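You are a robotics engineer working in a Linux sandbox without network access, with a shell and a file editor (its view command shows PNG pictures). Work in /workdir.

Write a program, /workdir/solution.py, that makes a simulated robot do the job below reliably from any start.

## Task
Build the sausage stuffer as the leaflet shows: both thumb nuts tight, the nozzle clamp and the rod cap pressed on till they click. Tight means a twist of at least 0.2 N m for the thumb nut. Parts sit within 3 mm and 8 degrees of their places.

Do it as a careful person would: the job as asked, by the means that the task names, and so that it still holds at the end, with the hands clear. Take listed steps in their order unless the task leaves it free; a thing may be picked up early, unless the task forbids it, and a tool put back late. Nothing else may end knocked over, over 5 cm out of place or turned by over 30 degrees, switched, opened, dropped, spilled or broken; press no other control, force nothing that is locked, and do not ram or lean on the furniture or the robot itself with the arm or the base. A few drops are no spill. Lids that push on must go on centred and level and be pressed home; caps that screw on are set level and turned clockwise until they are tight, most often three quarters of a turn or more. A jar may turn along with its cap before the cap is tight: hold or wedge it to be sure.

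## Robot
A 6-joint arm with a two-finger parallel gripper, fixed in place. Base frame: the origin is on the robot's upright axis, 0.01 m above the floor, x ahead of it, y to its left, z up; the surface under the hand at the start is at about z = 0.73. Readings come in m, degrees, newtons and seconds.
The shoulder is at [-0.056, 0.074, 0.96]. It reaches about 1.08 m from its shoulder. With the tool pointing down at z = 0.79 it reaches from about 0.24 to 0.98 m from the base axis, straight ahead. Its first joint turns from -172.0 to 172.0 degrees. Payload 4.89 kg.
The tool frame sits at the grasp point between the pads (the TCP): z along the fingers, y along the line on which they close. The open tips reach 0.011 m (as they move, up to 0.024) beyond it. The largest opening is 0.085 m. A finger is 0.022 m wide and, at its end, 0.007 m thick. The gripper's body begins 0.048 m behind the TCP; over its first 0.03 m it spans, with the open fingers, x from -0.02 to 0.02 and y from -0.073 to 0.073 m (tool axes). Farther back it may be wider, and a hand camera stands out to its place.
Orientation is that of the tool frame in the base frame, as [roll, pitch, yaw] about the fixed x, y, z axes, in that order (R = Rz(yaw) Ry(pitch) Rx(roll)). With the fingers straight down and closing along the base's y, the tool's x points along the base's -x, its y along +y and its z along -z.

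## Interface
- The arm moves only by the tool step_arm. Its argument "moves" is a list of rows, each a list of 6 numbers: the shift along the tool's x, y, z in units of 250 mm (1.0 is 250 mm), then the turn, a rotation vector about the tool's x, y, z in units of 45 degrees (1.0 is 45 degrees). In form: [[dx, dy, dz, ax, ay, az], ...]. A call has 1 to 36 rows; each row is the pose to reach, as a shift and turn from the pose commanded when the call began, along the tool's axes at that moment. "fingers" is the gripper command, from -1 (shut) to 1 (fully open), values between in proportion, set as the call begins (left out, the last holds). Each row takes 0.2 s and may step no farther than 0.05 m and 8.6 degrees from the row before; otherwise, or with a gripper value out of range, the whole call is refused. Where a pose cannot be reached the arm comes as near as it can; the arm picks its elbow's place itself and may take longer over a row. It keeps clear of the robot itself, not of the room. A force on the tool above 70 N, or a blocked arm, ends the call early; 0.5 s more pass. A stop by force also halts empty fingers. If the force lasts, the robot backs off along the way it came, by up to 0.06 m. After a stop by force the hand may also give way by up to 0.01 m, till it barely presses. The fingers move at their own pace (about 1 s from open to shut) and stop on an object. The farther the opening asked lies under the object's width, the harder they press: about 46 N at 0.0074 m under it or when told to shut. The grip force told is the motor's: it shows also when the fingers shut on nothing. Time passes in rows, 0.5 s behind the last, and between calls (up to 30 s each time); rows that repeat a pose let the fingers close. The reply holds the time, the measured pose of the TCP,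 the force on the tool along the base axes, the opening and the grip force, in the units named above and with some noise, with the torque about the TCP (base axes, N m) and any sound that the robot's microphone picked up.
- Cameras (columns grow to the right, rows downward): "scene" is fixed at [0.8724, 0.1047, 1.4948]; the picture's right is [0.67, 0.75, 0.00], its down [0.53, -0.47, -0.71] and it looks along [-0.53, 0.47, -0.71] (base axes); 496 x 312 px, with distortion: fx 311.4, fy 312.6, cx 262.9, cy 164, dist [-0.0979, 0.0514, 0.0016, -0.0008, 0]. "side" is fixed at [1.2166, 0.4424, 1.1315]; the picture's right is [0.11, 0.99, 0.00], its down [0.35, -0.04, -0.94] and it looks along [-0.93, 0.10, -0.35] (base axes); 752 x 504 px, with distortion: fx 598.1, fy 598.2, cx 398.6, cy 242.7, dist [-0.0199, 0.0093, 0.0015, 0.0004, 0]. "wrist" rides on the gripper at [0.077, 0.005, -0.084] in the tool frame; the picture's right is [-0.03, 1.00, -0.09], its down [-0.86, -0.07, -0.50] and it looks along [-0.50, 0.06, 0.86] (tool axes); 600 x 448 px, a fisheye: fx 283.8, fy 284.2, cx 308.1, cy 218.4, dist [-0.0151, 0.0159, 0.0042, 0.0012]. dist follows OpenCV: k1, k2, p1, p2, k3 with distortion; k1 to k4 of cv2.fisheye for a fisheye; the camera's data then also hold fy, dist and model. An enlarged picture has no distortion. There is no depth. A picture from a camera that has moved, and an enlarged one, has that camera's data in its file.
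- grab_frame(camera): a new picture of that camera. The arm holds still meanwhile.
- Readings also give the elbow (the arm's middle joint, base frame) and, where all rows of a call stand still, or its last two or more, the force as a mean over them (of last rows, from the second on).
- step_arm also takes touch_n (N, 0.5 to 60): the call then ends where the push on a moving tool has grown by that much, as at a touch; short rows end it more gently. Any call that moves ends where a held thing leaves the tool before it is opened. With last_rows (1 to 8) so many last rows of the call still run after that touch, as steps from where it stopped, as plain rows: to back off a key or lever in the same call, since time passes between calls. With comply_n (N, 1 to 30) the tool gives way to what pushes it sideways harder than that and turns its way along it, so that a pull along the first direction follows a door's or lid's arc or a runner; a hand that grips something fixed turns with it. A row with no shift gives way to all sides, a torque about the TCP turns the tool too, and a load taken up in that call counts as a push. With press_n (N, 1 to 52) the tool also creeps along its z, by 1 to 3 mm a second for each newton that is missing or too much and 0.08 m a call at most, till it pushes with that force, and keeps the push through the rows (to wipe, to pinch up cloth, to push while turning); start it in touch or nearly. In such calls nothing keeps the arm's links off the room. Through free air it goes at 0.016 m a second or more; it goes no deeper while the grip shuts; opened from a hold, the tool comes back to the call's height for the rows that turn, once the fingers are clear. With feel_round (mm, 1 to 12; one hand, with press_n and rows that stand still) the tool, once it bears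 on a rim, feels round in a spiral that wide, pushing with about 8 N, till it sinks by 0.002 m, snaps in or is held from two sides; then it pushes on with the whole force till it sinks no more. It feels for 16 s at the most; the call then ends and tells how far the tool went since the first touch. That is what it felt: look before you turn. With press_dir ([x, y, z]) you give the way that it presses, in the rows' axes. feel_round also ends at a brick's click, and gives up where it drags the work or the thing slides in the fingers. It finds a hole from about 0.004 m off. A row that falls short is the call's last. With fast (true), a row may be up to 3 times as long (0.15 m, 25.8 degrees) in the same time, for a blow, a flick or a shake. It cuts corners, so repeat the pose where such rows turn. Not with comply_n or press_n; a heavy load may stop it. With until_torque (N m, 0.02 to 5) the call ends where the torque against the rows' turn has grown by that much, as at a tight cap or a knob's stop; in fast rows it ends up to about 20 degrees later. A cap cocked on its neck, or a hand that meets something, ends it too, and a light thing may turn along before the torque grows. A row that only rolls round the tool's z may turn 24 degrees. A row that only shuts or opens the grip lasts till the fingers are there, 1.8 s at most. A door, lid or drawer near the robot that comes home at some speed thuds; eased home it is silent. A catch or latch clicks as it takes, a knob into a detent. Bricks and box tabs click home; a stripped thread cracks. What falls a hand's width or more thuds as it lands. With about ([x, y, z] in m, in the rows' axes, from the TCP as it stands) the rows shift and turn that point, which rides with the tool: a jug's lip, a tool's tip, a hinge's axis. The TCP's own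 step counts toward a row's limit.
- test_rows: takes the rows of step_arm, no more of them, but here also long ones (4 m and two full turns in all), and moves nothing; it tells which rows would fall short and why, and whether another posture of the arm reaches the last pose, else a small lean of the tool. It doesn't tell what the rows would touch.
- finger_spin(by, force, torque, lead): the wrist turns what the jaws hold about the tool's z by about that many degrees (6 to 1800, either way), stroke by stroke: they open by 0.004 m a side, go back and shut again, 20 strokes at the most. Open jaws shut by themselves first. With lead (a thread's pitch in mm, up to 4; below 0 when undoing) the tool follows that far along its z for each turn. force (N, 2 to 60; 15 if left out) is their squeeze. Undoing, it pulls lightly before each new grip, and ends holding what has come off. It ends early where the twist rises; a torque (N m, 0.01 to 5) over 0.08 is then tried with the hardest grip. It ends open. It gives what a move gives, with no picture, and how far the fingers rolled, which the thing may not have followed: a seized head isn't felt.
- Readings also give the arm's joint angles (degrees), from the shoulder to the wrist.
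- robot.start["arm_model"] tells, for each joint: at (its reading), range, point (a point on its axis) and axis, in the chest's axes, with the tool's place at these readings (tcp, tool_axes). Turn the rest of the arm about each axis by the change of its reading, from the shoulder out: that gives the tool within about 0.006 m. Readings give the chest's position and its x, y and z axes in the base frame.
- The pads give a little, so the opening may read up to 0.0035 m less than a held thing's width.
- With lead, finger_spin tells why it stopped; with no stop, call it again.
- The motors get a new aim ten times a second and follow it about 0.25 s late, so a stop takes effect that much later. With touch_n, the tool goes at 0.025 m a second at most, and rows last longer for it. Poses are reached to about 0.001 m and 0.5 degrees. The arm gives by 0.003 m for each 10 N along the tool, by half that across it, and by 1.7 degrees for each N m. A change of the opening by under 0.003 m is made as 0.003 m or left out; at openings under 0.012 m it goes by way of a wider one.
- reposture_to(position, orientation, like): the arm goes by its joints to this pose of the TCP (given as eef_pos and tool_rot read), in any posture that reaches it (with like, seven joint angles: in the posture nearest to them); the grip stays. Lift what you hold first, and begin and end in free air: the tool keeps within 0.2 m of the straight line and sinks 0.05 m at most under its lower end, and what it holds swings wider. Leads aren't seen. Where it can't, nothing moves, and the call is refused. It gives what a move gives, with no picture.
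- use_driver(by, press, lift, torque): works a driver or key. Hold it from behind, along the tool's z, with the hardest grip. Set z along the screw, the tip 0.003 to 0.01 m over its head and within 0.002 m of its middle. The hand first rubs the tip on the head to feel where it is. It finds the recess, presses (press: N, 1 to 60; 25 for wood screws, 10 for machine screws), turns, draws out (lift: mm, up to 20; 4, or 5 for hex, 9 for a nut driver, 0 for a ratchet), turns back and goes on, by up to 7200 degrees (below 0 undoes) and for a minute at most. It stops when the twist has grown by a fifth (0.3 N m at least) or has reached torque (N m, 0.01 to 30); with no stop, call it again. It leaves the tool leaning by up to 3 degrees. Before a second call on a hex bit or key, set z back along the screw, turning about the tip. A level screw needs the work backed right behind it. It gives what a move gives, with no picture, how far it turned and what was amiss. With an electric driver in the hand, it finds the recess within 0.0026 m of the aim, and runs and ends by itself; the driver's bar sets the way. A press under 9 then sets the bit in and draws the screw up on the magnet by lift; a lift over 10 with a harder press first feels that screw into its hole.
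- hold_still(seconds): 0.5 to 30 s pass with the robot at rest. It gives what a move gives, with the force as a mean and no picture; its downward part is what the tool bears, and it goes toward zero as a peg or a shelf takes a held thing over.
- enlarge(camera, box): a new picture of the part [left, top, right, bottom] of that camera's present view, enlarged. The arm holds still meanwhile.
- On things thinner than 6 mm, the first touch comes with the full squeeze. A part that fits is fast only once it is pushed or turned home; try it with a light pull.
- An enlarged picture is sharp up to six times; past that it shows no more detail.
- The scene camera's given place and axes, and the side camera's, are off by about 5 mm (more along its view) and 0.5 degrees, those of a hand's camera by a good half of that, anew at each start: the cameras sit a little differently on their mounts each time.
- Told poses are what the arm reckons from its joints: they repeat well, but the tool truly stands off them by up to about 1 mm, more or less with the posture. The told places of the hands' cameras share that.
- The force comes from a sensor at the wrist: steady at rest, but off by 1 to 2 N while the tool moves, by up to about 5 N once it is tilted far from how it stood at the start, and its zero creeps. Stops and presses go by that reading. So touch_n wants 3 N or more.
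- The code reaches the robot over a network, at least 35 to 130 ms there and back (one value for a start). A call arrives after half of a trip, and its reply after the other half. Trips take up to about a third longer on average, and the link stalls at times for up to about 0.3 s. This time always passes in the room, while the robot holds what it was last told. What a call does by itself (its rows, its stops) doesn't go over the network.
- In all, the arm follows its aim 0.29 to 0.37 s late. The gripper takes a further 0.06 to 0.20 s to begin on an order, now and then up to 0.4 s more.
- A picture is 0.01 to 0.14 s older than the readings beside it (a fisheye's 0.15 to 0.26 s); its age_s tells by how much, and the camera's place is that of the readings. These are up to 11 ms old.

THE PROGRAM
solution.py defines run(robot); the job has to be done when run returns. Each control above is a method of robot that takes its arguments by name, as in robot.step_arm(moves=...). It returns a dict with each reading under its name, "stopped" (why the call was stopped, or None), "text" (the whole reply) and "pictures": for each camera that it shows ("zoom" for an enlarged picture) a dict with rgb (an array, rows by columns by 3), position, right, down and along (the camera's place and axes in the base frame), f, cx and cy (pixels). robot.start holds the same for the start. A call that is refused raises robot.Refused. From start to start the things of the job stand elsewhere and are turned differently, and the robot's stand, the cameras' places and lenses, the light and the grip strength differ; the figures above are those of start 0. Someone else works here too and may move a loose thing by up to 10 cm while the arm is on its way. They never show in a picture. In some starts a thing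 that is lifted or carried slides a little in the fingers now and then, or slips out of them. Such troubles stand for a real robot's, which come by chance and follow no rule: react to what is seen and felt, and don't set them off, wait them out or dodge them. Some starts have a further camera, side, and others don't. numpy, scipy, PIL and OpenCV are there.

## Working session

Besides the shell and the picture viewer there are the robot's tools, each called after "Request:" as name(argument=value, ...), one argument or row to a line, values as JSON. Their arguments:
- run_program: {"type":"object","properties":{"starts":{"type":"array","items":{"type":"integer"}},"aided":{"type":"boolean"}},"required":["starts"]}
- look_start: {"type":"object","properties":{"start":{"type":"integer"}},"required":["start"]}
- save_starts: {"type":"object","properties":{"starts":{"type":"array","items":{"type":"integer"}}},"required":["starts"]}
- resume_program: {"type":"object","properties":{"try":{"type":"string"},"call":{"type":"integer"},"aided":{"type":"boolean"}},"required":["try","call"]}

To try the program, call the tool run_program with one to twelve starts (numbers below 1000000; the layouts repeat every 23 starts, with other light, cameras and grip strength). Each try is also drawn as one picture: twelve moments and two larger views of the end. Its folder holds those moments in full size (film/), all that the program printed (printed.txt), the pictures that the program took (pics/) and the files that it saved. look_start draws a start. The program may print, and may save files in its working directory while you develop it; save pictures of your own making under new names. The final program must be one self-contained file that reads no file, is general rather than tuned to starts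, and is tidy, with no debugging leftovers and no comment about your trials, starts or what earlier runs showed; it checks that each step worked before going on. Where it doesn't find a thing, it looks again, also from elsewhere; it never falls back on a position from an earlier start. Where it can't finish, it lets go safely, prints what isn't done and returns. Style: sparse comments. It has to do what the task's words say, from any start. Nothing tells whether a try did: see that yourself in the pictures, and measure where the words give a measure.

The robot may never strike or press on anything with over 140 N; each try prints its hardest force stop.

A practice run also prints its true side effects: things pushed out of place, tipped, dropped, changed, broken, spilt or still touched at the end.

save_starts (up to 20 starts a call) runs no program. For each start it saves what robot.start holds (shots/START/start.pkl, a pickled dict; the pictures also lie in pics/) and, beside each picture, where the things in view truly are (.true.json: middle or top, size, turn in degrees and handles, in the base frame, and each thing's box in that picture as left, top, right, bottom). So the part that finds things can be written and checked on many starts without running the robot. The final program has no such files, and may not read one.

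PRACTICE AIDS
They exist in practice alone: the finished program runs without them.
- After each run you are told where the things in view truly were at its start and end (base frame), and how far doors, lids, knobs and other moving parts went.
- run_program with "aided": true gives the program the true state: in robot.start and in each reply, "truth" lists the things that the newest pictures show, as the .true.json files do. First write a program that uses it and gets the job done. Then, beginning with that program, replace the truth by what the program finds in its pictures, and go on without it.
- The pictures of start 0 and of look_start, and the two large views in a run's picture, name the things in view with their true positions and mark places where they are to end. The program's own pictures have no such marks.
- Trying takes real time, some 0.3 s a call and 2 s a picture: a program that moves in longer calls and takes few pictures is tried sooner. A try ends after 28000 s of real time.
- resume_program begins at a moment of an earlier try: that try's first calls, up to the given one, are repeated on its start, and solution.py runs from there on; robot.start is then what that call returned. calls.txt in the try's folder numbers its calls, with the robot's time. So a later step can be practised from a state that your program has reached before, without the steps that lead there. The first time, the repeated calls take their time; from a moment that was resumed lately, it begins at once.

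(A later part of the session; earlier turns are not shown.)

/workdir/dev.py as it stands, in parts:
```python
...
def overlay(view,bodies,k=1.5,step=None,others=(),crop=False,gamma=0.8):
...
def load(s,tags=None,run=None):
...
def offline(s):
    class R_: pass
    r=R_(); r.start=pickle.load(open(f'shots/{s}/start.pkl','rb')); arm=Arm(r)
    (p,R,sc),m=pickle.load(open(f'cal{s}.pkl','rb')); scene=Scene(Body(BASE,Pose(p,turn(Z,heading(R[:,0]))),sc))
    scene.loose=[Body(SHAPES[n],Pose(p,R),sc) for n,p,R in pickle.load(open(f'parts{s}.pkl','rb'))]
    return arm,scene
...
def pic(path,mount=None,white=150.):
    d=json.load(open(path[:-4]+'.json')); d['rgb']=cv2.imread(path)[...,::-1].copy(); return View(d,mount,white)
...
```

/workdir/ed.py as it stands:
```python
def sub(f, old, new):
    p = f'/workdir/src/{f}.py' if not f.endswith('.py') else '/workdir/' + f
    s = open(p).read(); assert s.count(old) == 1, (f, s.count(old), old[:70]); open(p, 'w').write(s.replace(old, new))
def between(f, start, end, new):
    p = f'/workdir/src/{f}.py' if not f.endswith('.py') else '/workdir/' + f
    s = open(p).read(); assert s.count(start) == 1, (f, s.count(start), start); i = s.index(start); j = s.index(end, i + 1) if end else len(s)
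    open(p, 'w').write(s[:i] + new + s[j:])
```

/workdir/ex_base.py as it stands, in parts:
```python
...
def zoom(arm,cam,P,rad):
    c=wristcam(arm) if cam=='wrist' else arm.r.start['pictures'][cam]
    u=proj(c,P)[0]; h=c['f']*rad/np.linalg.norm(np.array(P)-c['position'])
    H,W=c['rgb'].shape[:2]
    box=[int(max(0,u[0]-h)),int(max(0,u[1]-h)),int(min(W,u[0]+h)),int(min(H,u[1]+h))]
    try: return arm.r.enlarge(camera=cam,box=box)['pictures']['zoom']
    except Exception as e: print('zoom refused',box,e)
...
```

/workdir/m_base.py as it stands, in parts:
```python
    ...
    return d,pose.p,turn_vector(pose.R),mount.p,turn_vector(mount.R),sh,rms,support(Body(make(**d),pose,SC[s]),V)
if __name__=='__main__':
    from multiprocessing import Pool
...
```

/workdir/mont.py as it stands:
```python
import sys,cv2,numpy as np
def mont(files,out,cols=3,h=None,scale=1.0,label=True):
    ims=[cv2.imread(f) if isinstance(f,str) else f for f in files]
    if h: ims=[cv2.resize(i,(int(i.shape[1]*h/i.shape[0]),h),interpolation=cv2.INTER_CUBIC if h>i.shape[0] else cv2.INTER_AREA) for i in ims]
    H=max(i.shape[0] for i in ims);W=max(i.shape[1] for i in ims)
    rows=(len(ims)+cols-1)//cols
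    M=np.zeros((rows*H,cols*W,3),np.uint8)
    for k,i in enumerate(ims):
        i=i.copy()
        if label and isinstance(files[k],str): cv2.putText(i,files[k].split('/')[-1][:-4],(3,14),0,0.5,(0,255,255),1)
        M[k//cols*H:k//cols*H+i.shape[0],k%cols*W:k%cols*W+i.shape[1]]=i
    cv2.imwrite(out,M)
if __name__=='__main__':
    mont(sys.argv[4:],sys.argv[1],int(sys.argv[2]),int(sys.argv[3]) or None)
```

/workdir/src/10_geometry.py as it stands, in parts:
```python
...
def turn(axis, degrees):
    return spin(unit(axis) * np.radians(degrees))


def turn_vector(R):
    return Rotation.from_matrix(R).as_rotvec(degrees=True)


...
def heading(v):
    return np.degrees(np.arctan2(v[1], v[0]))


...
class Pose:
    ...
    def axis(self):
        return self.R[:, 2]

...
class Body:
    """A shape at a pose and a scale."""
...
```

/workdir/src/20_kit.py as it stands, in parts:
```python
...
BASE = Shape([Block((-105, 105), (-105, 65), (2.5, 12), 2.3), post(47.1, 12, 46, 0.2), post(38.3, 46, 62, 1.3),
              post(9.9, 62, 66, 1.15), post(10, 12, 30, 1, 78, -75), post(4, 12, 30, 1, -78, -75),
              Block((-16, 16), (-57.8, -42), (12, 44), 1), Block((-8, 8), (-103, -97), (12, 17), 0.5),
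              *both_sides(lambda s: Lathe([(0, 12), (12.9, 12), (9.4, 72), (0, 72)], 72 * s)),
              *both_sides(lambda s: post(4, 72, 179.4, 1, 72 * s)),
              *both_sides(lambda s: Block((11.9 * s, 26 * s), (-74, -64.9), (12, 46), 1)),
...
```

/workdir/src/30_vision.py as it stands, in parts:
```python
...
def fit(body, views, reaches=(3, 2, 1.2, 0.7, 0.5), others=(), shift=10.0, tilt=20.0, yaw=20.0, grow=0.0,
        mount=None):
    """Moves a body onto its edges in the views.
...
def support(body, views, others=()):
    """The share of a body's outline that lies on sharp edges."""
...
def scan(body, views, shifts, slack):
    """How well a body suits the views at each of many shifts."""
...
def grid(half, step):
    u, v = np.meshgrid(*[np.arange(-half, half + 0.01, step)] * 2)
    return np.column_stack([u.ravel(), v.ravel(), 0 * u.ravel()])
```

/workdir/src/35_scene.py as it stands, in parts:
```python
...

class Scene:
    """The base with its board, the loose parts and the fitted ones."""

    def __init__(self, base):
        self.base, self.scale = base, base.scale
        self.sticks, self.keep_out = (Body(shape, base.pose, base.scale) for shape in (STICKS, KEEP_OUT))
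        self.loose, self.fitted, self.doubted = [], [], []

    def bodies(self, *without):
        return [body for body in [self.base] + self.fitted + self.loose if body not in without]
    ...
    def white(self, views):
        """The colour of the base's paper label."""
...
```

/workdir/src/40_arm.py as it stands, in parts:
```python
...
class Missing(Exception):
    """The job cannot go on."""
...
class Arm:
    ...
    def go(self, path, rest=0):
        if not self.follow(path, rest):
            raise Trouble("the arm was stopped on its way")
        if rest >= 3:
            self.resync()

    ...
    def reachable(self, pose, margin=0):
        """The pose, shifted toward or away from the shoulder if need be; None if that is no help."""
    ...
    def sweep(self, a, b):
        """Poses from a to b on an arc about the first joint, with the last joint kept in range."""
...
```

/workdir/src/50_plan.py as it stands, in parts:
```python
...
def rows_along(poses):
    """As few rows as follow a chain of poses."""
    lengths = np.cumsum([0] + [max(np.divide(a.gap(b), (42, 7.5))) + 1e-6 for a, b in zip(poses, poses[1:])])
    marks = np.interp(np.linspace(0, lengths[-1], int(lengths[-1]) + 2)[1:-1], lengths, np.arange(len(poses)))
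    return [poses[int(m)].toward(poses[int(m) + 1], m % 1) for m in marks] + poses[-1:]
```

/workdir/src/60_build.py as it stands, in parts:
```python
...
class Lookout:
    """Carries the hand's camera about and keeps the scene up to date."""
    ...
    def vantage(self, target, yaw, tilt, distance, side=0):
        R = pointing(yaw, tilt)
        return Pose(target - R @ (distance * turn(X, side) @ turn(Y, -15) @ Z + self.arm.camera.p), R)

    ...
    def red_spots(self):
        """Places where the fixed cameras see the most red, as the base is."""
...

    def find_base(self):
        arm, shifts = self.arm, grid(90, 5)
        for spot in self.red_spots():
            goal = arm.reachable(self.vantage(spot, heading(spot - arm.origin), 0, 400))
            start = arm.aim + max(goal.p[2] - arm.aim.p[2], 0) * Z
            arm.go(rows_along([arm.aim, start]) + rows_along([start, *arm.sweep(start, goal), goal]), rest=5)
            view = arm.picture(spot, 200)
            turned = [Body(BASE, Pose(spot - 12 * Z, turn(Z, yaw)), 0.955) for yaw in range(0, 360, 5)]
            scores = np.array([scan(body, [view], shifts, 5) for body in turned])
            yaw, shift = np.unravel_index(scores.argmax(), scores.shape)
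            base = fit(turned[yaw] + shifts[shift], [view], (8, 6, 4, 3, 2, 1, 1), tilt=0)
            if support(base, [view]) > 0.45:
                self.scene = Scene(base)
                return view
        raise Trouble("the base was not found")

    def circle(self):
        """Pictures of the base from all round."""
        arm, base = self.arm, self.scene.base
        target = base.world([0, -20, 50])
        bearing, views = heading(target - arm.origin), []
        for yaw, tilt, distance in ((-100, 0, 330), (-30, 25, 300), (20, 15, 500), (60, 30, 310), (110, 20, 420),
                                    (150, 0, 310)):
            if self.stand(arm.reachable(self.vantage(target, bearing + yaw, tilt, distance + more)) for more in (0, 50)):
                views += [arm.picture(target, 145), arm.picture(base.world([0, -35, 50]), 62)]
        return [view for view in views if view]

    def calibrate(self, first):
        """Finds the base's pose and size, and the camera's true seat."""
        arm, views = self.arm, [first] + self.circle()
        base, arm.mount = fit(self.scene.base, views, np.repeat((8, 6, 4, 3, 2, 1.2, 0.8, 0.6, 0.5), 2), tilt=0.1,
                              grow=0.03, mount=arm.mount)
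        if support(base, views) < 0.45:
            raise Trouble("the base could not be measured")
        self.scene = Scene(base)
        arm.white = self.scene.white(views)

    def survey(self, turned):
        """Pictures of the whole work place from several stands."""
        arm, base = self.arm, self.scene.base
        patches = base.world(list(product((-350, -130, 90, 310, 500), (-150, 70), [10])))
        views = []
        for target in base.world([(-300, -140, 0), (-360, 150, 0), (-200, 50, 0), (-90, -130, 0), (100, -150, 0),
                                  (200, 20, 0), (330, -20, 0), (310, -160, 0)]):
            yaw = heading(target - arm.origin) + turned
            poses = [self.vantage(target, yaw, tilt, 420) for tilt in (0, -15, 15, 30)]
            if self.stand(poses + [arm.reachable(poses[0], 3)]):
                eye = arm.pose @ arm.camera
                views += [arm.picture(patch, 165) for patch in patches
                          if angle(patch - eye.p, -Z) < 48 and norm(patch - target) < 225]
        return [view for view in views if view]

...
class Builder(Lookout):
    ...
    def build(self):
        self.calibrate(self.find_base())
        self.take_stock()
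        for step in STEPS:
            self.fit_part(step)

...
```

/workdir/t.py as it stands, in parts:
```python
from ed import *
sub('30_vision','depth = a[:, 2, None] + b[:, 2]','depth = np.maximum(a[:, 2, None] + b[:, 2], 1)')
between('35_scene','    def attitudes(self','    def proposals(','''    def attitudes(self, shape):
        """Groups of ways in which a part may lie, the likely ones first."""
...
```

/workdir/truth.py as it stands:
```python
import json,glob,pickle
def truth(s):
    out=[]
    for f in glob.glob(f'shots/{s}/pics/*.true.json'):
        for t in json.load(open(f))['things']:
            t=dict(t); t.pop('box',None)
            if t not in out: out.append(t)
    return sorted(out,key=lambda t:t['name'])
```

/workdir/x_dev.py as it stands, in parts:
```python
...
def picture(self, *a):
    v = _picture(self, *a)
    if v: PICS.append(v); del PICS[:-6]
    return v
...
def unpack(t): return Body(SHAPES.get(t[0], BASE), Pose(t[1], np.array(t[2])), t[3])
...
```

```bash
cd /workdir && cat dev.py tr.py sl; ls runs/017_start50 runs/017_start50/pics; cat runs/017_start50/log.txt | cut -c1-200
```

```text
import glob,pickle,sys,time
for _f in sorted(glob.glob('/workdir/src/*.py')): exec(compile(open(_f).read(),_f,'exec'))
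from mont import mont
np.set_printoptions(precision=2,suppress=True,linewidth=160)
def overlay(view,bodies,k=1.5,step=None,others=(),crop=False,gamma=0.8):
    im=(255*(view.rgb[...,::-1]/255.)**gamma).astype('uint8')
    im=cv2.resize(im,None,fx=k,fy=k,interpolation=cv2.INTER_CUBIC); U=[]
    for b in bodies:
        P,T,rim=b.outline(view.pose.p,step or 6*view.grain(b.pose.p))
        s=view.sees(P,others)
        for u,r in zip((view.project(P[s])+.5)*k-.5,rim[s]):
            cv2.circle(im,(int(u[0]*16),int(u[1]*16)),12,(255,255,0) if r else (0,255,0),-1,cv2.LINE_AA,4); U.append(u)
    if crop and U:
        U=np.array(U);c=(U.min(0)+U.max(0))/2;h=(U.max(0)-U.min(0)).max()*0.6+8
        im=cv2.resize(cv2.getRectSubPix(im,(int(2*h),int(2*h)),tuple(map(float,c))),(crop,crop),interpolation=cv2.INTER_AREA)
    elif crop: im=cv2.resize(im,(crop,crop))
    return im
def key(q): return tuple(q.at.p)+(tuple(q.cut.ravel()) if isinstance(q,Lathe) else (*q.lo,*q.hi,q.rounding,q.holes))
def dimfit(make,dims,pose,views,scale=1.0,free='xyz',mount=None,reaches=(2,1.5,1,.7,.5,.4,.4),fixed=(),loose=0.3,prior=1.0):
    """fit named dims + pose (+ mount) + per view shift"""
    names=[k for k in dims if k not in fixed]; dims=dict(dims); d0=dict(dims); nv=len(views); shifts=np.zeros((nv,3))
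    for reach in reaches:
        rows=[];res=[];W=[]
        for i,v in enumerate(views):
            if mount is not None: v.pose=v.told@mount
            b=Body(Shape(make(**dims)),pose+shifts[i],scale); step=4*v.grain(pose.p)
            P,T,rim=b.outline(v.pose.p,step); s=v.sees(P); P,T,rim=P[s],T[s],rim[s]
            if len(P)<5: continue
            g,o,w=match_edges(v,P,T,max(reach,1.5*v.grain(pose.p)))
            J=np.zeros((len(P),len(names)+12+3*nv))
            from scipy.spatial import cKDTree
            for j,n in enumerate(names):
                S2=[q for q,o_ in zip(make(**{**dims,n:dims[n]+0.01}),b.shape.solids) if key(q)!=key(o_)]
                P2=[b.world(q.at@e[0]) for q in S2 for e in q.outline(q.at.inv@b.local(v.pose.p),step,True)]
                if not P2: continue
                P2=np.concatenate(P2)
                if not len(P2): continue
                dd,ii=cKDTree(P2).query(P); J[:,j]=np.where(dd<0.04,((P2[ii]-P)*g).sum(1)/0.01,0)
            m=len(names)
            J[:,m:m+3]=g; J[:,m+3:m+6]=np.cross(P-pose.p,g)
            J[:,m+6:m+9]=-g@v.pose.R; J[:,m+9:m+12]=-np.cross(P-v.pose.p,g)@v.pose.R
            J[:,m+12+3*i:m+15+3*i]=g
            rows.append(J);res.append(o);W.append(w*np.where(rim,1,.5)/(1+(o/(0.4*reach))**2)/(0.3**2+v.grain(pose.p)**2))
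        J=np.vstack(rows);o=np.concatenate(res);w=np.concatenate(W)
        sig=np.r_[[prior]*m,[100 if c in free else 1e-5 for c in 'xyz'],[1 if c in free else 1e-7 for c in 'abc'],[5 if mount is not None else 1e-5]*3,[.02 if mount is not None else 1e-7]*3,[loose]*(3*nv)]
        cur=np.r_[[dims[n]-d0[n] for n in names],np.zeros(12),shifts.ravel()]
        x=np.linalg.solve(J.T@(J*w[:,None])+np.diag(1/sig**2),J.T@(w*o)-cur/sig**2)
        for j,n in enumerate(names): dims[n]+=x[j]
        pose=Pose(pose.p+x[m:m+3],spin(x[m+3:m+6])@pose.R)
        if mount is not None: mount=mount@Pose(x[m+6:m+9],spin(x[m+9:m+12]))
        shifts+=x[m+12:].reshape(-1,3)
    return {k:round(float(v),2) for k,v in dims.items()},pose,mount,shifts,np.sqrt((w*o*o).sum()/w.sum())
def load(s,tags=None,run=None):
    run=run or ('runs/008_start0' if s==0 else f'runs/009_start{s}')
    d=pickle.load(open(run+'/views.pkl','rb'))
    if '/008' in run or '/009' in run: d['base'],d['mount']=pickle.load(open(f'cal{s}.pkl','rb'))
    mount=Pose(*d['mount']); out=[]
    for e in d['views']:
        if tags and e['tag'] not in tags: continue
        v=View(e['cam'],mount); v.tool=Pose(*e['tool']); v.tag=e['tag']; v.q=e['q']
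        v.screens=[Body(Shape(finger_blocks(e['w'])+PALM[:1]),v.tool)]; out.append(v)
    return out,Body(BASE,Pose(*d['base'][:2]),d['base'][2]),mount
from truth import truth
NAMES={'barrel gasket':'gasket','stuffer piston':'piston','piston seal':'seal','piston disc':'disc','steel barrel':'barrel','spacer sleeve':'sleeve','stuffer yoke':'yoke','guide bush':'bush','steel washer':'washer','rubber buffer':'buffer'}
def true_bodies(s,scale):
    out=[]
    for t in truth(s):
        n=NAMES.get(t['name'],t['name']); b=Body(SHAPES[n],Pose(R=turn(Z,t['yaw'])),scale)
        out.append((n,b.moved(b.pose+(1000*np.array(t['centre'])-b.middle)),t['tilt']))
    return out
def offline(s):
    class R_: pass
    r=R_(); r.start=pickle.load(open(f'shots/{s}/start.pkl','rb')); arm=Arm(r)
    (p,R,sc),m=pickle.load(open(f'cal{s}.pkl','rb')); scene=Scene(Body(BASE,Pose(p,turn(Z,heading(R[:,0]))),sc))
    scene.loose=[Body(SHAPES[n],Pose(p,R),sc) for n,p,R in pickle.load(open(f'parts{s}.pkl','rb'))]
    return arm,scene
import json,os
def nameof(b): return next((n for n, s in SHAPES.items() if s is b.shape), 'base')
def unpack(t): return Body(SHAPES.get(t[0], BASE), Pose(t[1], np.array(t[2])), t[3])
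def pic(path,mount=None,white=150.):
    d=json.load(open(path[:-4]+'.json')); d['rgb']=cv2.imread(path)[...,::-1].copy(); return View(d,mount,white)
def fits(run):
    """logged fits of a run: dict(n, who, body, result, others, views())"""
    pics=sorted(glob.glob(f'runs/{run}/pics/*zoom.png'),key=lambda f:int(os.path.basename(f).split('_')[0])); out=[]
    with open(f'runs/{run}/fits.pkl','rb') as f:
        while True:
            try: e=pickle.load(f)
            except EOFError: break
            def views(e=e):
                vs=[]
                for m in e['meta']:
                    v=pic(pics[m['k']],Pose(*m['mount']),m['white']); v.tool=Pose(*m['tool']); v.screens=[Body(Shape(finger_blocks(m['w'])+PALM[:1]),v.tool)]; vs.append(v)
                return vs
            out.append(dict(n=e['n'],who=e['who'],body=unpack(e['body']),result=unpack(e['result']),others=[unpack(t) for t in e['others']],views=views))
    return out
"""tr.py RUN : troubles only"""
import sys,glob,re
from itertools import groupby
for d in sorted(glob.glob(f'runs/{sys.argv[1]}*'),key=lambda d:int(d.split('start')[1])):
    out=[];step='-';n=t=real=0
    for l in open(d+'/log.txt').read().split('\n'):
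        m=re.match(r'  #(\d+) t(\d+)',l)
        if m:
            n,t=m.groups()
            if 'thud' in l or 'crack' in l: out.append((f'{step}#{n}','THUD'))
            if re.search('above 70|blocked|out of reach',l): out.append((f'{step}#{n}','FORCE/REACH'))
        elif l.startswith('STEP'): step=l.split()[1]; real=l.split()[-1]
        elif l.startswith('INFO real'): real=l.split()[-1]
        elif l.startswith('SEE') and 'FAILED' in l and ' load ' not in l: out.append((f'{step}#{n}',l[4:l.index('FAILED')]+'X'))
        elif l.startswith('PLAN none'): out.append((f'{step}#{n}','noplan'))
        elif l.strip() and not l.startswith(('SEE','PLAN','SINK','SEARCH','INFO','    ')): out.append((f'{step}#{n}',l.replace('; trying again','').replace('the ','').split(' Not fitted')[0][:110]))
    G=[(list(g)) for k,g in groupby(out,key=lambda p:p[1])]; mx=int(sys.argv[2]) if len(sys.argv)>2 else 12
    S=[f'[{g[0][0]}] {g[0][1]}'+(f' x{len(g)}' if len(g)>1 else '') for g in G]
    print(f'== {d[9:]} t={t} real={real}:',' '.join(S if len(S)<=mx else S[:mx-2]+['...']+S[-2:]))
#!/bin/bash
awk -v a="#$2" -v b="#$(($3+1))" '$1==a{p=1} ($1 ~ /^#/ && substr($1,2)+0 >= substr(b,2)+0){exit} ($1 ~ /^#/ && substr($1,2)+0 >= substr(a,2)+0){p=1} p' runs/$1/log.txt | sed -E "s/ T\[[^]]*\]//; s/ +/ /g; s/'//g; s/stopped: .stopped in row [0-9]+: //; s/touch_n/tn/; s/,? ?stops so far: [0-9]+, the hardest at [0-9]+ N//; s/ \{\}//; s/ tint.*//; s/ at \[[^]]*\]//" | cut -c1-${4:-170}
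runs/017_start50:
calls.txt
film
film.png
log.txt
pics
printed.txt
solution.py

runs/017_start50/pics:
000_scene.json
000_scene.png
000_side.json
000_side.png
000_wrist.json
000_wrist.png
002_zoom.json
002_zoom.png
006_zoom.json
006_zoom.png
007_zoom.json
007_zoom.png
010_zoom.json
010_zoom.png
011_zoom.json
011_zoom.png
014_zoom.json
014_zoom.png
015_zoom.json
015_zoom.png
017_zoom.json
017_zoom.png
018_zoom.json
018_zoom.png
021_zoom.json
021_zoom.png
022_zoom.json
022_zoom.png
025_zoom.json
025_zoom.png
026_zoom.json
026_zoom.png
  #1 t4 17  p[ 380.5  641.1 1060.2] F[-0.2 -0.1  0.3] T[ 0.01 -0.05  0.  ] w85.1 g0 
  #3 t9 15  p[ 406.6  672.2 1059.7] F[-0.2 -0.5 -0.2] T[ 0.07 -0.04  0.01] w85.1 g0 
  #4 t12 9  p[ 408.5  674.4 1030.5] F[-0.2 -0.   0. ] T[ 0.02 -0.01  0.01] w85.1 g0 
  #7 t17 21  p[340.6 626.7 983.9] F[-1.   0.2  0.5] T[-0.07 -0.08  0.04] w85.1 g0 
  #10 t22 21  p[ 392.3  524.4 1168.8] F[-0.7  0.5  0.9] T[-0.09 -0.09 -0.01] w85.1 g0 
  #13 t27 20  p[469.5 580.8 982.8] F[0.8 2.  2.1] T[-0.34 -0.06  0.1 ] w85.1 g0 
  #16 t31 19  p[ 515.8  628.7 1088.3] F[0.6 0.5 0.8] T[-0.09  0.04  0.02] w85.1 g0 
  #19 t36 17  p[ 410.2  671.6 1011.2] F[-0.1  0.3  0.1] T[ 0.   -0.03  0.01] w85.1 g0 
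Stopped: the base could not be measured. Not fitted: white nozzle, clamp, gasket, piston, seal, disc, barrel, sleeve, sleeve, yoke, bush, washer, washer, nut, nut, buffer, palm grip, cap, blue nozzle,
  #22 t41 7 {'touch_n': 25} p[ 409.8  671.6 1041.4] F[-0.2  0.4 -0.5] T[-0.04 -0.02 -0.01] w85.1 g0 
  #23 t43 5  p[ 409.8  671.6 1041.3] F[-0.2  0.1 -0.3] T[ 0.    0.   -0.01] w85.1 g0 
  #24 t44 1 {'touch_n': 25} p[ 409.9  671.4 1046.6] F[-0.4 -0.1 -0.3] T[ 0.02 -0.05 -0.02] w85.1 g0 
  #25 t45 3 {'fingers': 1.0} p[ 409.9  671.4 1046.5] F[-0.5 -0.2 -0.2] T[ 0.06 -0.08 -0.03] w85.1 g0 
INFO real 53
```

```bash
cd /workdir && export OMP_NUM_THREADS=1 OPENBLAS_NUM_THREADS=1 && cat > t_cal.py <<'E'
from dev import *
def calib_views(run):
    fs=sorted(glob.glob(f'runs/{run}/pics/*zoom.png'),key=lambda f:int(os.path.basename(f).split('_')[0]))[:13]
    return [pic(f) for f in fs]
if __name__=='__main__':
    run=sys.argv[1]; vs=calib_views(run); v=vs[0]
    # aim point
    c=v.pose.p+v.pose.axis*((755-v.pose.p[2])/v.pose.axis[2]); shifts=grid(90,5)
    turned = [Body(BASE, Pose(c - 12 * Z, turn(Z, yaw)), 0.955) for yaw in range(0, 360, 5)]
    scores = np.array([scan(body, [v], shifts, 5) for body in turned])
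    yaw, shift = np.unravel_index(scores.argmax(), scores.shape)
    base = fit(turned[yaw] + shifts[shift], [v], (8, 6, 4, 3, 2, 1, 1), tilt=0)
    print(yaw*5,scores.max(),support(base,[v]),base.pose.p)
    b2,m=fit(base, vs, np.repeat((8, 6, 4, 3, 2, 1.2, 0.8, 0.6, 0.5), 2), tilt=0.1,grow=0.03, mount=Pose())
    print(b2.pose.p,b2.scale,m.p,turn_vector(m.R),support(b2,vs),[round(support(b2,[v]),2) for v in vs])
    ims=[overlay(v,[b2],k=0.8) for v in vs[:8]]
    ims=[cv2.resize(i,(480,480)) for i in ims]
    cv2.imwrite('v/cal50.jpg',np.vstack([np.hstack(ims[:4]),np.hstack(ims[4:])]))
E
python3 t_cal.py 017_start50
```

```text
5 0.5109923305672194 0.7347068727323639 [410.14 691.26 745.71]
[414.24 693.67 740.9 ] 0.9608907913303529 [-7.35 -3.42  2.21] [-0.68  0.66 -1.1 ] 0.3410873840397982 [np.float64(0.65), np.float64(0.16), np.float64(0.1), np.float64(0.57), np.float64(0.49), np.float64(0.62), np.float64(0.48), np.float64(0.21), np.float64(0.11), np.float64(0.16), np.float64(0.11), np.float64(0.23), np.float64(0.14)]
```

View /workdir/v/cal50.jpg

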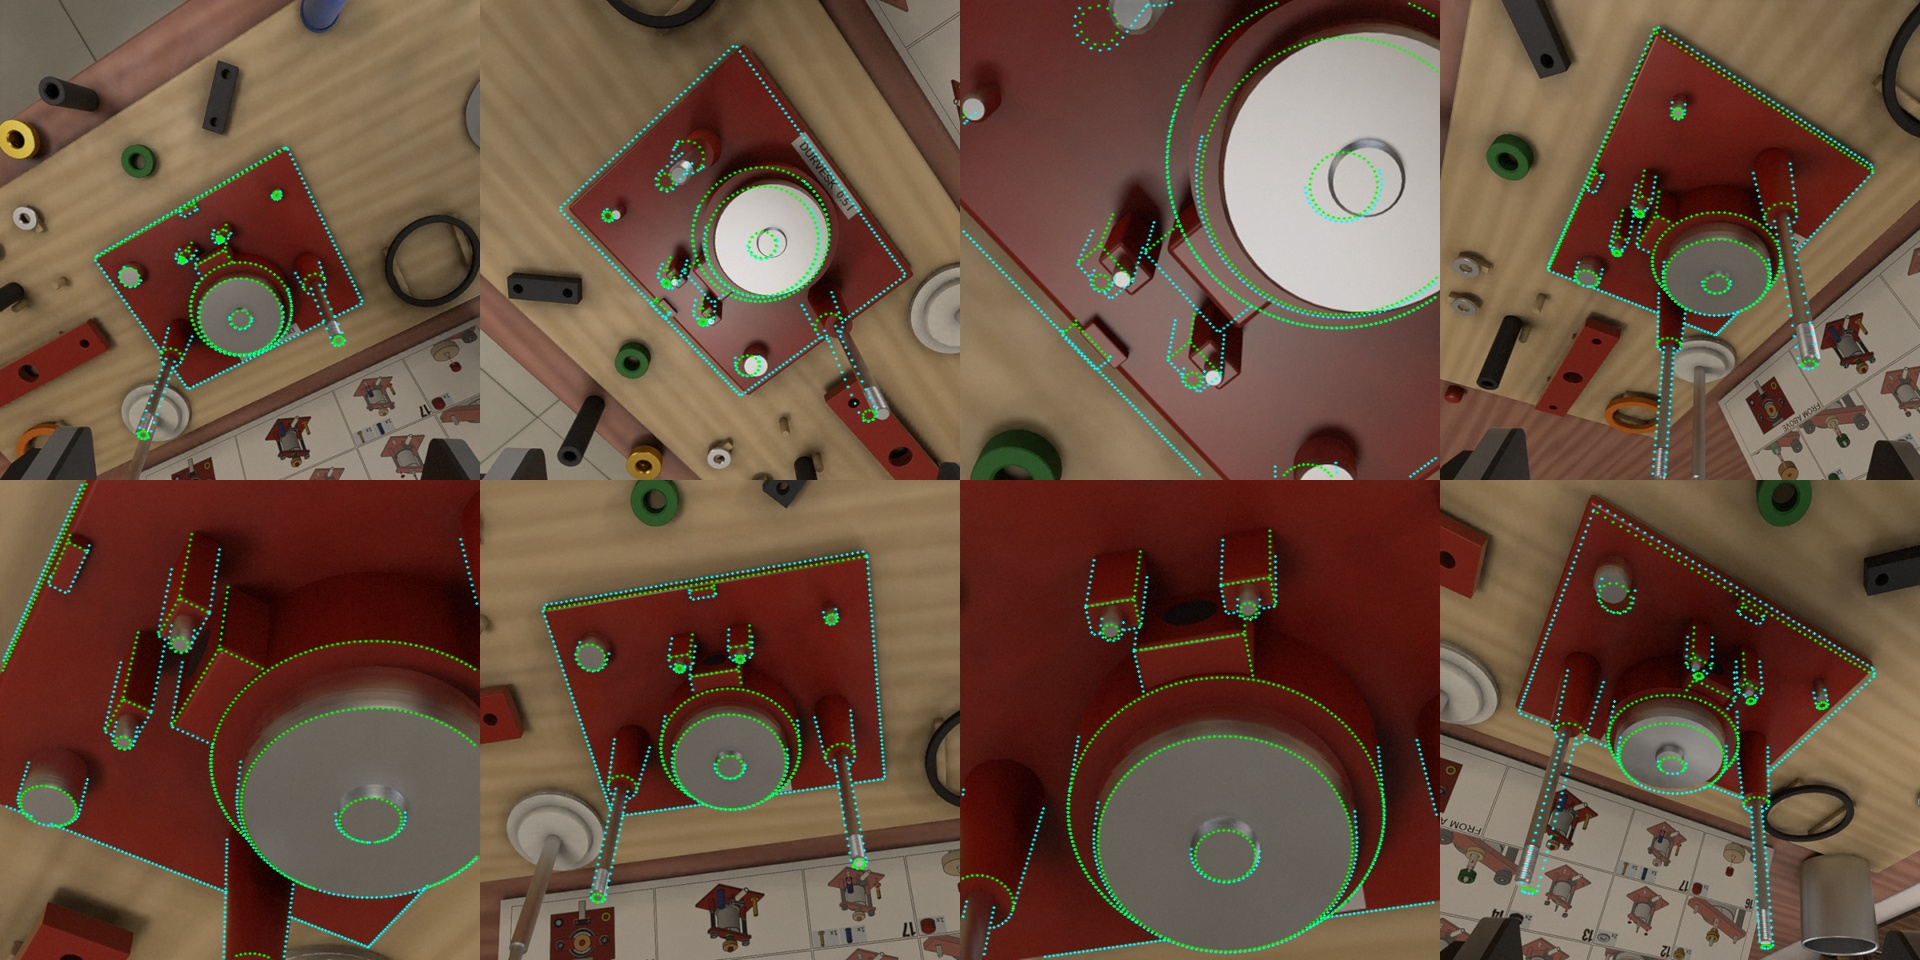

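```bash
cd /workdir && export OMP_NUM_THREADS=1 OPENBLAS_NUM_THREADS=1 && cp -r src src_017 && python3 - <<'E'
from ed import *
sub('30_vision','''    for reach in reaches:
        A, b = np.diag(doubt ** -2), -total / doubt ** 2
''','''    for reach in reaches:
        doubt[13:] = 0.15 + free * max(reach - 2, 0)
        A, b = np.diag(doubt ** -2), -total / doubt ** 2
''')
E
cat > t_cal2.py <<'E'
from t_cal import *
rng=np.random.default_rng(0)
for run in sys.argv[1:]:
    run=run[5:]
    vs=calib_views(run); v=vs[0]
    c=v.pose.p+v.pose.axis*((755-v.pose.p[2])/v.pose.axis[2]); shifts=grid(90,5)
    turned = [Body(BASE, Pose(c - 12 * Z, turn(Z, yaw)), 0.955) for yaw in range(0, 360, 5)]
    scores = np.array([scan(body, [v], shifts, 5) for body in turned])
    yaw, shift = np.unravel_index(scores.argmax(), scores.shape)
    base = fit(turned[yaw] + shifts[shift], [v], (8, 6, 4, 3, 2, 1, 1), tilt=0)
    out=[]
    for d in ([0,0,0],rng.normal(0,5,3),rng.normal(0,5,3)):
        t=time.time()
        for v in vs: v.pose=v.told
        b=base+d
        sh=np.concatenate([grid(16,2)+z*Z for z in range(-20,21,2)])
        b+=sh[scan(b,vs,sh,3).argmax()]
        b2,m=fit(b, vs, np.repeat((8, 6, 4, 3, 2, 1.2, 0.8, 0.6, 0.5), 2), tilt=0.1,grow=0.03, mount=Pose())
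        out.append(round(float(support(b2,vs)),2))
    print(run,out,b2.pose.p-base.pose.p,round(b2.scale,4),m.p,turn_vector(m.R),'min',round(min(support(b2,[v]) for v in vs),2),round(time.time()-t,1),flush=True)
E
L=($(ls -d runs/017_start*)); python3 t_cal2.py ${L[@]:0:6} & python3 t_cal2.py ${L[@]:6}; wait
```

```text
017_start46 [0.75, 0.75, 0.75] [1.57 2.38 1.72] 0.9484 [0.96 2.07 2.31] [-0.12 -0.07 -0.06] min 0.64 4.3
017_start0 [0.75, 0.75, 0.75] [ 1.43 -6.09  1.69] 0.946 [-0.08  0.55  1.06] [-0.22 -0.14 -0.39] min 0.66 4.5
017_start24 [0.18, 0.18, 0.19] [-10.14  -6.84   4.76] 0.9501 [-2.26 -1.2  -2.27] [ 0.13 -0.13  0.04] min 0.06 4.1
017_start49 [0.18, 0.2, 0.23] [-26.35   1.19  -4.91] 0.9311 [ 4.56 -6.05 13.96] [-0.12 -0.89  0.5 ] min 0.11 5.3
017_start25 [0.71, 0.71, 0.71] [1.92 0.5  0.6 ] 0.9578 [-1.16  2.61 -0.77] [ 0.12 -0.03  0.1 ] min 0.57 4.7
017_start5 [0.73, 0.73, 0.73] [1.93 0.5  1.61] 0.9645 [-2.12  2.85 -4.69] [-0.1   0.23  0.06] min 0.62 4.6
017_start3 [0.7, 0.7, 0.7] [ 4.06 -0.51 -3.03] 0.9745 [-0.03  0.45  1.97] [ 0.14 -0.41 -0.17] min 0.62 4.7
017_start50 [0.69, 0.69, 0.69] [ 8.65  2.95 -2.09] 0.9512 [-6.47  3.07  6.2 ] [-0.25 -0.03 -0.27] min 0.56 4.4
017_start30 [0.7, 0.7, 0.7] [ 3.08 -0.56 -4.09] 0.9743 [-0.77  2.01 -3.33] [ 0.22 -0.24  0.17] min 0.61 4.5
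017_start51 [0.74, 0.74, 0.74] [ 1.67  3.25 -1.62] 0.9636 [-0.25  3.8  -0.39] [ 0.1   0.16 -0.05] min 0.6 4.3
017_start4 [0.71, 0.71, 0.71] [ 4.19 -3.2   6.42] 0.9507 [-1.04  1.84 -3.5 ] [ 0.06 -0.56  0.01] min 0.58 4.1
017_start6 [0.67, 0.67, 0.67] [-0.06 -0.66  7.03] 0.9311 [ 0.54 -1.54  3.37] [-0.31 -0.2   0.06] min 0.59 3.9
```

```bash
cd /workdir && export OMP_NUM_THREADS=1 OPENBLAS_NUM_THREADS=1 && for s in 24 49; do head -12 runs/017_start$s/log.txt | cut -c1-80; done; cat > t_cal3.py <<'E'
from t_cal import *
ims=[]
for run in ('017_start24','017_start49'):
    vs=calib_views(run)
    ims+=[cv2.resize(v.rgb[...,::-1],(450,450)) for v in vs[:2]]
cv2.imwrite('v/a.jpg',np.hstack(ims))
E
python3 t_cal3.py
```

```text
  #1 t4 15  p[ 581.5  465.4 1060.8] F[ 0.1 -0.  -0.4] T[0.07 0.04 0.  ] w85.2 g0
  #3 t10 24  p[ 560.6  487.7 1029.4] F[ 0.4 -0.  -0.9] T[ 0.01  0.05 -0.01] w85.
  #6 t15 21  p[480.  463.2 981.8] F[-0.  -1.4 -0.7] T[ 0.17 -0.01  0.07] w85.2 g
  #9 t20 21  p[ 496.7  347.7 1167.4] F[-0.1 -1.5 -1.4] T[ 0.23 -0.04  0.  ] w85.
  #12 t25 20  p[588.9 377.1 980.7] F[-1.7 -0.8 -0.4] T[ 0.12 -0.2  -0.18] w85.2 
  #15 t30 19  p[ 688.   422.4 1086.8] F[-1.3  0.4  0.3] T[-0.02 -0.17 -0.03] w85
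  #18 t34 17  p[ 564.1  483.9 1009.7] F[ 0.1  0.  -0.5] T[ 0.01  0.   -0.01] w85
  #21 t41 17  p[ 366.5  445.6 1066.2] F[ 0.   0.8 -0.3] T[-0.12  0.03  0.01] w85
  #22 t44 13  p[ 305.6  418.6 1066.8] F[0.6 1.  0.2] T[-0.11  0.09  0.01] w85.2 
  #26 t48 16  p[ 213.7  617.5 1070.7] F[ 0.8  0.  -0.3] T[ 0.04  0.12 -0.02] w85
  #28 t52 15  p[ 358.5  525.  1070.7] F[-0.4 -0.2 -0.3] T[-0.01 -0.11  0.  ] w85
  #32 t56 15  p[ 456.5  359.1 1071.3] F[ 0.4 -0.5 -0.6] T[ 0.04  0.07 -0.01] w85
  #1 t4 14  p[ 520.9  555.7 1057. ] F[-0.1  0.3  0. ] T[-0.07 -0.06  0.  ] w85.2
  #3 t10 24  p[ 515.7  566.9 1041.6] F[0.2 0.1 0.2] T[-0.01 -0.02  0.01] w85.2 g
  #6 t15 21  p[434.6 534.5 994.5] F[-1.3 -1.2 -0.3] T[ 0.18 -0.17  0.06] w85.2 g
  #9 t20 21  p[ 460.3  420.2 1180.1] F[-0.4 -0.8 -0.3] T[ 0.09 -0.04  0.01] w85.
  #12 t25 20  p[548.2 458.1 994.1] F[ 0.4 -1.2  0.2] T[0.11 0.   0.03] w85.2 g0 
  #15 t30 19  p[ 633.9  507.  1100.1] F[ 1.  -0.1  0.9] T[-0.03  0.14  0.03] w85
  #18 t34 17  p[ 515.7  554.6 1022.2] F[-0.   0.3 -0.1] T[-0.04 -0.01  0.02] w85
  #21 t41 16  p[ 275.8  481.7 1073.6] F[0.3 0.2 0.5] T[-0.02  0.05  0.  ] w85.2 
  #22 t44 13  p[ 204.3  432.9 1073.6] F[-0.5 -0.2  0.2] T[ 0.06 -0.07  0.  ] w85
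  #26 t49 17  p[ 164.9  716.  1073.3] F[-0.3 -0.1 -0. ] T[ 0.02 -0.06  0.  ] w85
  #28 t52 15  p[ 309.1  614.2 1073.1] F[-0.4  0.3 -0. ] T[-0.06 -0.07  0.01] w85
  #32 t56 15  p[ 401.4  439.1 1073.6] F[-0.3 -0.4  0.1] T[ 0.04 -0.06  0.01] w85
```

View /workdir/v/a.jpg

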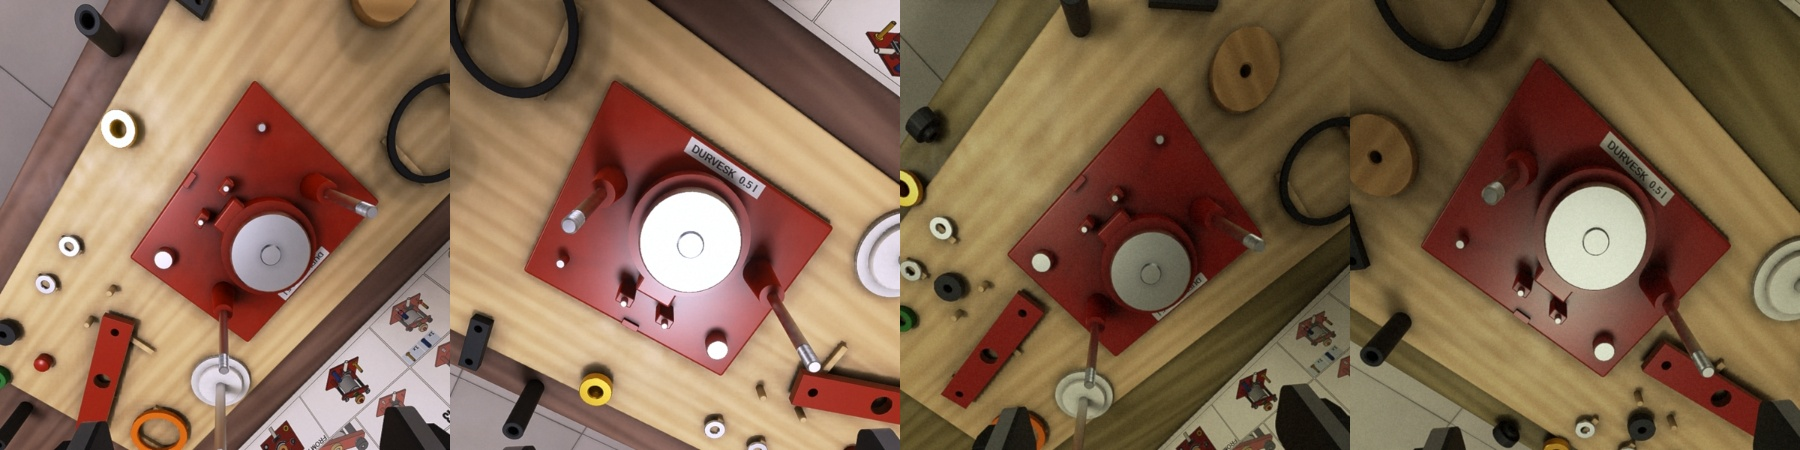

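```bash
cd /workdir && export OMP_NUM_THREADS=1 OPENBLAS_NUM_THREADS=1 && python3 - <<'E'
from ed import *
between('60_build','    def find_base(self):','    def circle(self):','''    def find_base(self):
        """Finds the base's pose and size, and the camera's true seat."""
        arm = self.arm
        for turned, spot in product((0, -60), list(self.red_spots())):
            goal = arm.reachable(self.vantage(spot, heading(spot - arm.origin) + turned, 0, 400))
            start = arm.aim + max(goal.p[2] - arm.aim.p[2], 0) * Z
            arm.go(rows_along([arm.aim, start]) + rows_along([start, *arm.sweep(start, goal), goal]), rest=5)
            views = [arm.picture(spot, 200)]
            base = spot_base(views, spot)
            if support(base, views) < 0.4:
                continue
            self.scene = Scene(base)
            views += self.circle()
            base, mount = measure_base(base, views)
            if support(base, views) > 0.5:
                self.scene = Scene(base)
                arm.mount, arm.white = mount, self.scene.white(views)
                return
        raise Missing("the base was not found")

''')
between('60_build','    def calibrate(self, first):','    def survey(self, turned):','')
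sub('60_build','self.calibrate(self.find_base())','self.find_base()')
sub('35_scene','''class Scene:
''','''def spot_base(views, spot):
    """The likeliest pose of the base about a spot."""
    shifts, guesses = grid(90, 5), []
    for yaw, depth in product(range(0, 360, 5), (-5, 12, 29)):
        body = Body(BASE, Pose(spot - depth * Z, turn(Z, yaw)), 0.955)
        scores = scan(body, views, shifts, 5)
        guesses.append((scores.max(), body + shifts[scores.argmax()]))
    guesses.sort(key=lambda pair: -pair[0])
    return max((fit(body, views, (8, 6, 4, 3, 2, 2, 1, 1), tilt=0) for _, body in guesses[:12]),
               key=lambda body: support(body, views))


def measure_base(base, views):
    """The base with its size, and the camera's seat, from views all round."""
    shifts = np.concatenate([grid(16, 2) + height * Z for height in range(-24, 25, 2)])
    base += shifts[scan(base, views, shifts, 3).argmax()]
    return fit(base, views, np.repeat((8, 6, 4, 3, 2, 1.2, 0.8, 0.6, 0.5), 2), tilt=0.1, grow=0.03, mount=Pose())


class Scene:
''')
E
cat > t_cal2.py <<'E'
from t_cal import *
rng=np.random.default_rng(0)
for run in sys.argv[1:]:
    run=run[5:]
    vs=calib_views(run); v=vs[0]
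    c=v.pose.p+v.pose.axis*((755-v.pose.p[2])/v.pose.axis[2])
    out=[]
    for d in ([0,0,0],rng.normal(0,[20,20,8],3)):
        t=time.time()
        for v in vs: v.pose=v.told
        base=spot_base(vs[:1],c+d); s1=support(base,vs[:1])
        b2,m=measure_base(base,vs)
        out.append((round(float(s1),2),round(float(support(b2,vs)),2)))
    print(run,out,b2.pose.p-base.pose.p,round(b2.scale,4),m.p,round(time.time()-t,1),flush=True)
E
L=($(ls -d runs/017_start* runs/016_start*)); python3 t_cal2.py ${L[@]:0:10} & python3 t_cal2.py ${L[@]:10}; wait
```

```text
016_start1 [(0.71, 0.67), (0.7, 0.67)] [ 3.36  1.02 -0.41] 0.9532 [-2.31  2.33  2.84] 8.2
017_start49 [(0.19, 0.19), (0.2, 0.19)] [-18.2    0.87 -25.51] 0.9586 [ 2.35 -4.32  3.54] 8.5
016_start2 [(0.71, 0.7), (0.71, 0.7)] [ 5.23 -1.22 -1.02] 0.961 [-1.59  2.23 -0.57] 8.1
017_start5 [(0.75, 0.73), (0.75, 0.73)] [1.92 0.47 1.5 ] 0.9645 [-2.12  2.85 -4.69] 8.1
016_start7 [(0.19, 0.16), (0.21, 0.16)] [ 10.93   5.82 -24.89] 0.9454 [ 3.16 -1.24  5.85] 7.9
017_start50 [(0.74, 0.69), (0.74, 0.69)] [ 8.67  3.02 -2.21] 0.9512 [-6.47  3.07  6.2 ] 7.9
017_start0 [(0.62, 0.75), (0.76, 0.75)] [2.8  0.07 3.55] 0.946 [-0.08  0.54  1.08] 7.6
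017_start51 [(0.77, 0.74), (0.77, 0.74)] [ 1.68  3.26 -1.65] 0.9636 [-0.25  3.8  -0.38] 7.4
017_start24 [(0.23, 0.75), (0.77, 0.75)] [-0.43 -5.16  2.22] 0.9493 [-2.31 -2.39 -1.15] 7.4
017_start6 [(0.7, 0.67), (0.7, 0.67)] [-0.61 -1.33  7.77] 0.931 [ 0.55 -1.54  3.37] 7.4
017_start25 [(0.75, 0.71), (0.76, 0.71)] [1.94 0.45 0.7 ] 0.9578 [-1.16  2.61 -0.77] 7.3
017_start3 [(0.71, 0.7), (0.71, 0.7)] [ 3.61  0.29 -9.37] 0.9745 [-0.03  0.45  1.97] 7.5
017_start30 [(0.73, 0.7), (0.73, 0.7)] [ 3.12 -0.51 -4.52] 0.9743 [-0.77  2.01 -3.33] 7.8
017_start4 [(0.68, 0.71), (0.68, 0.71)] [ 4.22 -3.37  6.43] 0.9507 [-1.04  1.84 -3.5 ] 7.6
017_start46 [(0.76, 0.75), (0.75, 0.75)] [1.58 2.15 1.98] 0.9484 [0.96 2.07 2.31] 6.8
```

```bash
cd /workdir && export OMP_NUM_THREADS=1 OPENBLAS_NUM_THREADS=1 && cat > t_cal3.py <<'E'
from t_cal import *
class R_: pass
for run in sorted(glob.glob('runs/01[67]_start*')):
    run=run[5:]
    if not os.path.exists(f'runs/{run}/state0.pkl'): continue
    vs=calib_views(run); v=vs[0]
    c=v.pose.p+v.pose.axis*((755-v.pose.p[2])/v.pose.axis[2])
    S=pickle.load(open(f'runs/{run}/state0.pkl','rb')); b=unpack(S['base'])
    L=Lookout.__new__(Lookout); L.robot=R_(); L.arm=offline(1)[0]
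    L.robot.start=dict(pictures={n:pic(f'runs/{run}/pics/000_{n}.png').data for n in('scene','side') if os.path.exists(f'runs/{run}/pics/000_{n}.png')})
    print(run,list(L.robot.start['pictures']),b.pose.p-c,b.pose.p-next(L.red_spots()),round(heading(b.pose.R[:,0])),b.pose.p)
E
python3 t_cal3.py
```

```text
016_start1 ['scene', 'side'] [-90.05 -32.69  -8.95] [-26.05  28.85  -9.05] -1 [563.95 498.85 746.05]
016_start2 ['scene', 'side'] [-81.32 -36.22 -14.05] [-30.39  26.34 -14.15] 5 [479.61 536.34 740.95]
016_start7 ['scene', 'side'] [-131.26  -26.25   -9.33] [-39.19  31.57  -9.43] -4 [610.81 571.57 745.67]
017_start0 ['scene', 'side'] [-73.49 -99.09 -15.18] [-36.6   20.62 -15.28] 5 [373.4  650.62 739.82]
017_start24 ['scene', 'side'] [-105.13  -31.31   -9.23] [-36.56  17.83  -9.33] 0 [563.44 497.83 745.77]
017_start25 ['scene', 'side'] [-88.64  -8.56 -14.2 ] [-40.12  25.29 -14.3 ] 5 [479.88 535.29 740.8 ]
017_start3 ['scene', 'side'] [-78.23 -41.9    0.42] [-11.86  20.86   0.32] -3 [518.14 580.86 755.42]
017_start30 ['scene', 'side'] [-17.38 -39.84  -8.65] [39.66 21.95 -8.75] -4 [609.66 571.95 746.35]
017_start4 ['scene', 'side'] [ 12.79 -23.37 -11.2 ] [ 18.31  33.5  -11.3 ] 5 [418.31 693.5  743.8 ]
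017_start46 ['scene', 'side'] [-81.25 -31.33 -16.7 ] [-26.47  41.05 -16.8 ] 5 [373.53 651.05 738.3 ]
017_start49 ['scene', 'side'] [-112.08  -70.76    0.64] [-22.28  10.52   0.54] -3 [517.72 580.52 755.64]
017_start5 ['scene', 'side'] [-86.47 -71.02 -12.04] [-34.67  19.38 -12.14] -2 [535.33 529.38 742.96]
017_start51 ['scene', 'side'] [-85.44  -0.55 -12.34] [-33.94  30.36 -12.44] -2 [536.06 530.36 742.66]
017_start6 ['scene', 'side'] [-34.62 -78.75 -11.6 ] [ 23.71  22.5  -11.7 ] 4 [513.71 562.5  743.4 ]
```

```bash
cd /workdir; python3 tr.py 017 10 | cut -c1-700; grep -n "STEP" runs/017_start49/log.txt | head -30 | tr '\n' ' '
```

```text
== start0 t=2086 real=6108: [17#1011] Stopped: cap could not be fitted.
== start3 t=1594 real=4234: [2#179] gasket: part does not go in [15#560] buffer: part is no longer where it was [15#566] inspect buffer X [19#732] The sausage stuffer is built.
== start4 t=1537 real=4762: [15#499] buffer: part slipped out of fingers [15#504] inspect buffer X x3 [15#699] Stopped: a part is nowhere to be seen. [15#704] THUD
== start5 t=1094 real=2037: [11#365] washer: part slipped out of fingers [11#377] washer: fingers missed part x2 [11#401] washer: part slipped out of fingers [11#406] noplan [11#435] washer: fingers missed part x5 [11#498] washer: part slipped out of fingers [11#512] washer: fingers missed part x2 [11#525] Stopped: washer could not be fitted.
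== start6 t=1726 real=4729: [2#146] over gasket X [9#344] THUD [9#344] yoke: part slipped out of fingers [9#351] over yoke X [19#713] The sausage stuffer is built.
== start24 t=1635 real=4948: [2#172] gasket: part does not go in [9#374] THUD [9#374] yoke: part slipped out of fingers [9#381] over yoke X [19#741] The sausage stuffer is built.
== start25 t=2764 real=6149: [4#183] seal: part slipped out of fingers [4#190] over seal X [14#557] over nut X [14#597] noplan x36 [14#645] inspect nut X [14#682] noplan x36 [14#725] nut: there is no way to bring part to its place [14#730] noplan x72 ... [14#963] inspect nut X [14#963] Stopped: dev time limit.
== start30 t=2233 real=6013: [0#74] noplan [2#172] gasket: part slipped out of fingers [2#180] over gasket X [19#1065] The sausage stuffer is built.
== start46 t=2062 real=5813: [4#224] seal: part does not go in [19#971] The sausage stuffer is built.
== start49 t=2302 real=6299: [15#515] THUD [15#515] buffer: part slipped out of fingers [15#523] over buffer X [17#1105] Stopped: cap could not be fitted.
== start50 t=45 real=53: [-#19] Stopped: base could not be measured.
== start51 t=3026 real=5253: [4#225] seal: part does not go in [11#441] washer: part slipped out of fingers [11#454] THUD [11#454] washer: part slipped out of fingers [11#462] over washer X [11#501] noplan x72 [11#590] washer: there is no way to bring part to its place [11#595] noplan x18 ... [11#1114] washer: there is no way to bring part to its place [11#1114] Stopped: washer could not be fitted.
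34:STEP 0 white nozzle real 765 60:STEP 1 clamp real 829 98:STEP 2 gasket real 902 122:STEP 3 piston real 962 147:STEP 4 seal real 1010 183:STEP 5 disc real 1126 214:STEP 6 barrel real 1205 245:STEP 7 sleeve real 1295 271:STEP 8 sleeve real 1363 297:STEP 9 yoke real 1433 336:STEP 10 bush real 1523 367:STEP 11 washer real 1599 393:STEP 12 washer real 1673 419:STEP 13 nut real 1751 463:STEP 14 nut real 3583 500:STEP 15 buffer real 4433 561:STEP 16 palm grip real 4641 587:STEP 17 cap real 4720 
```

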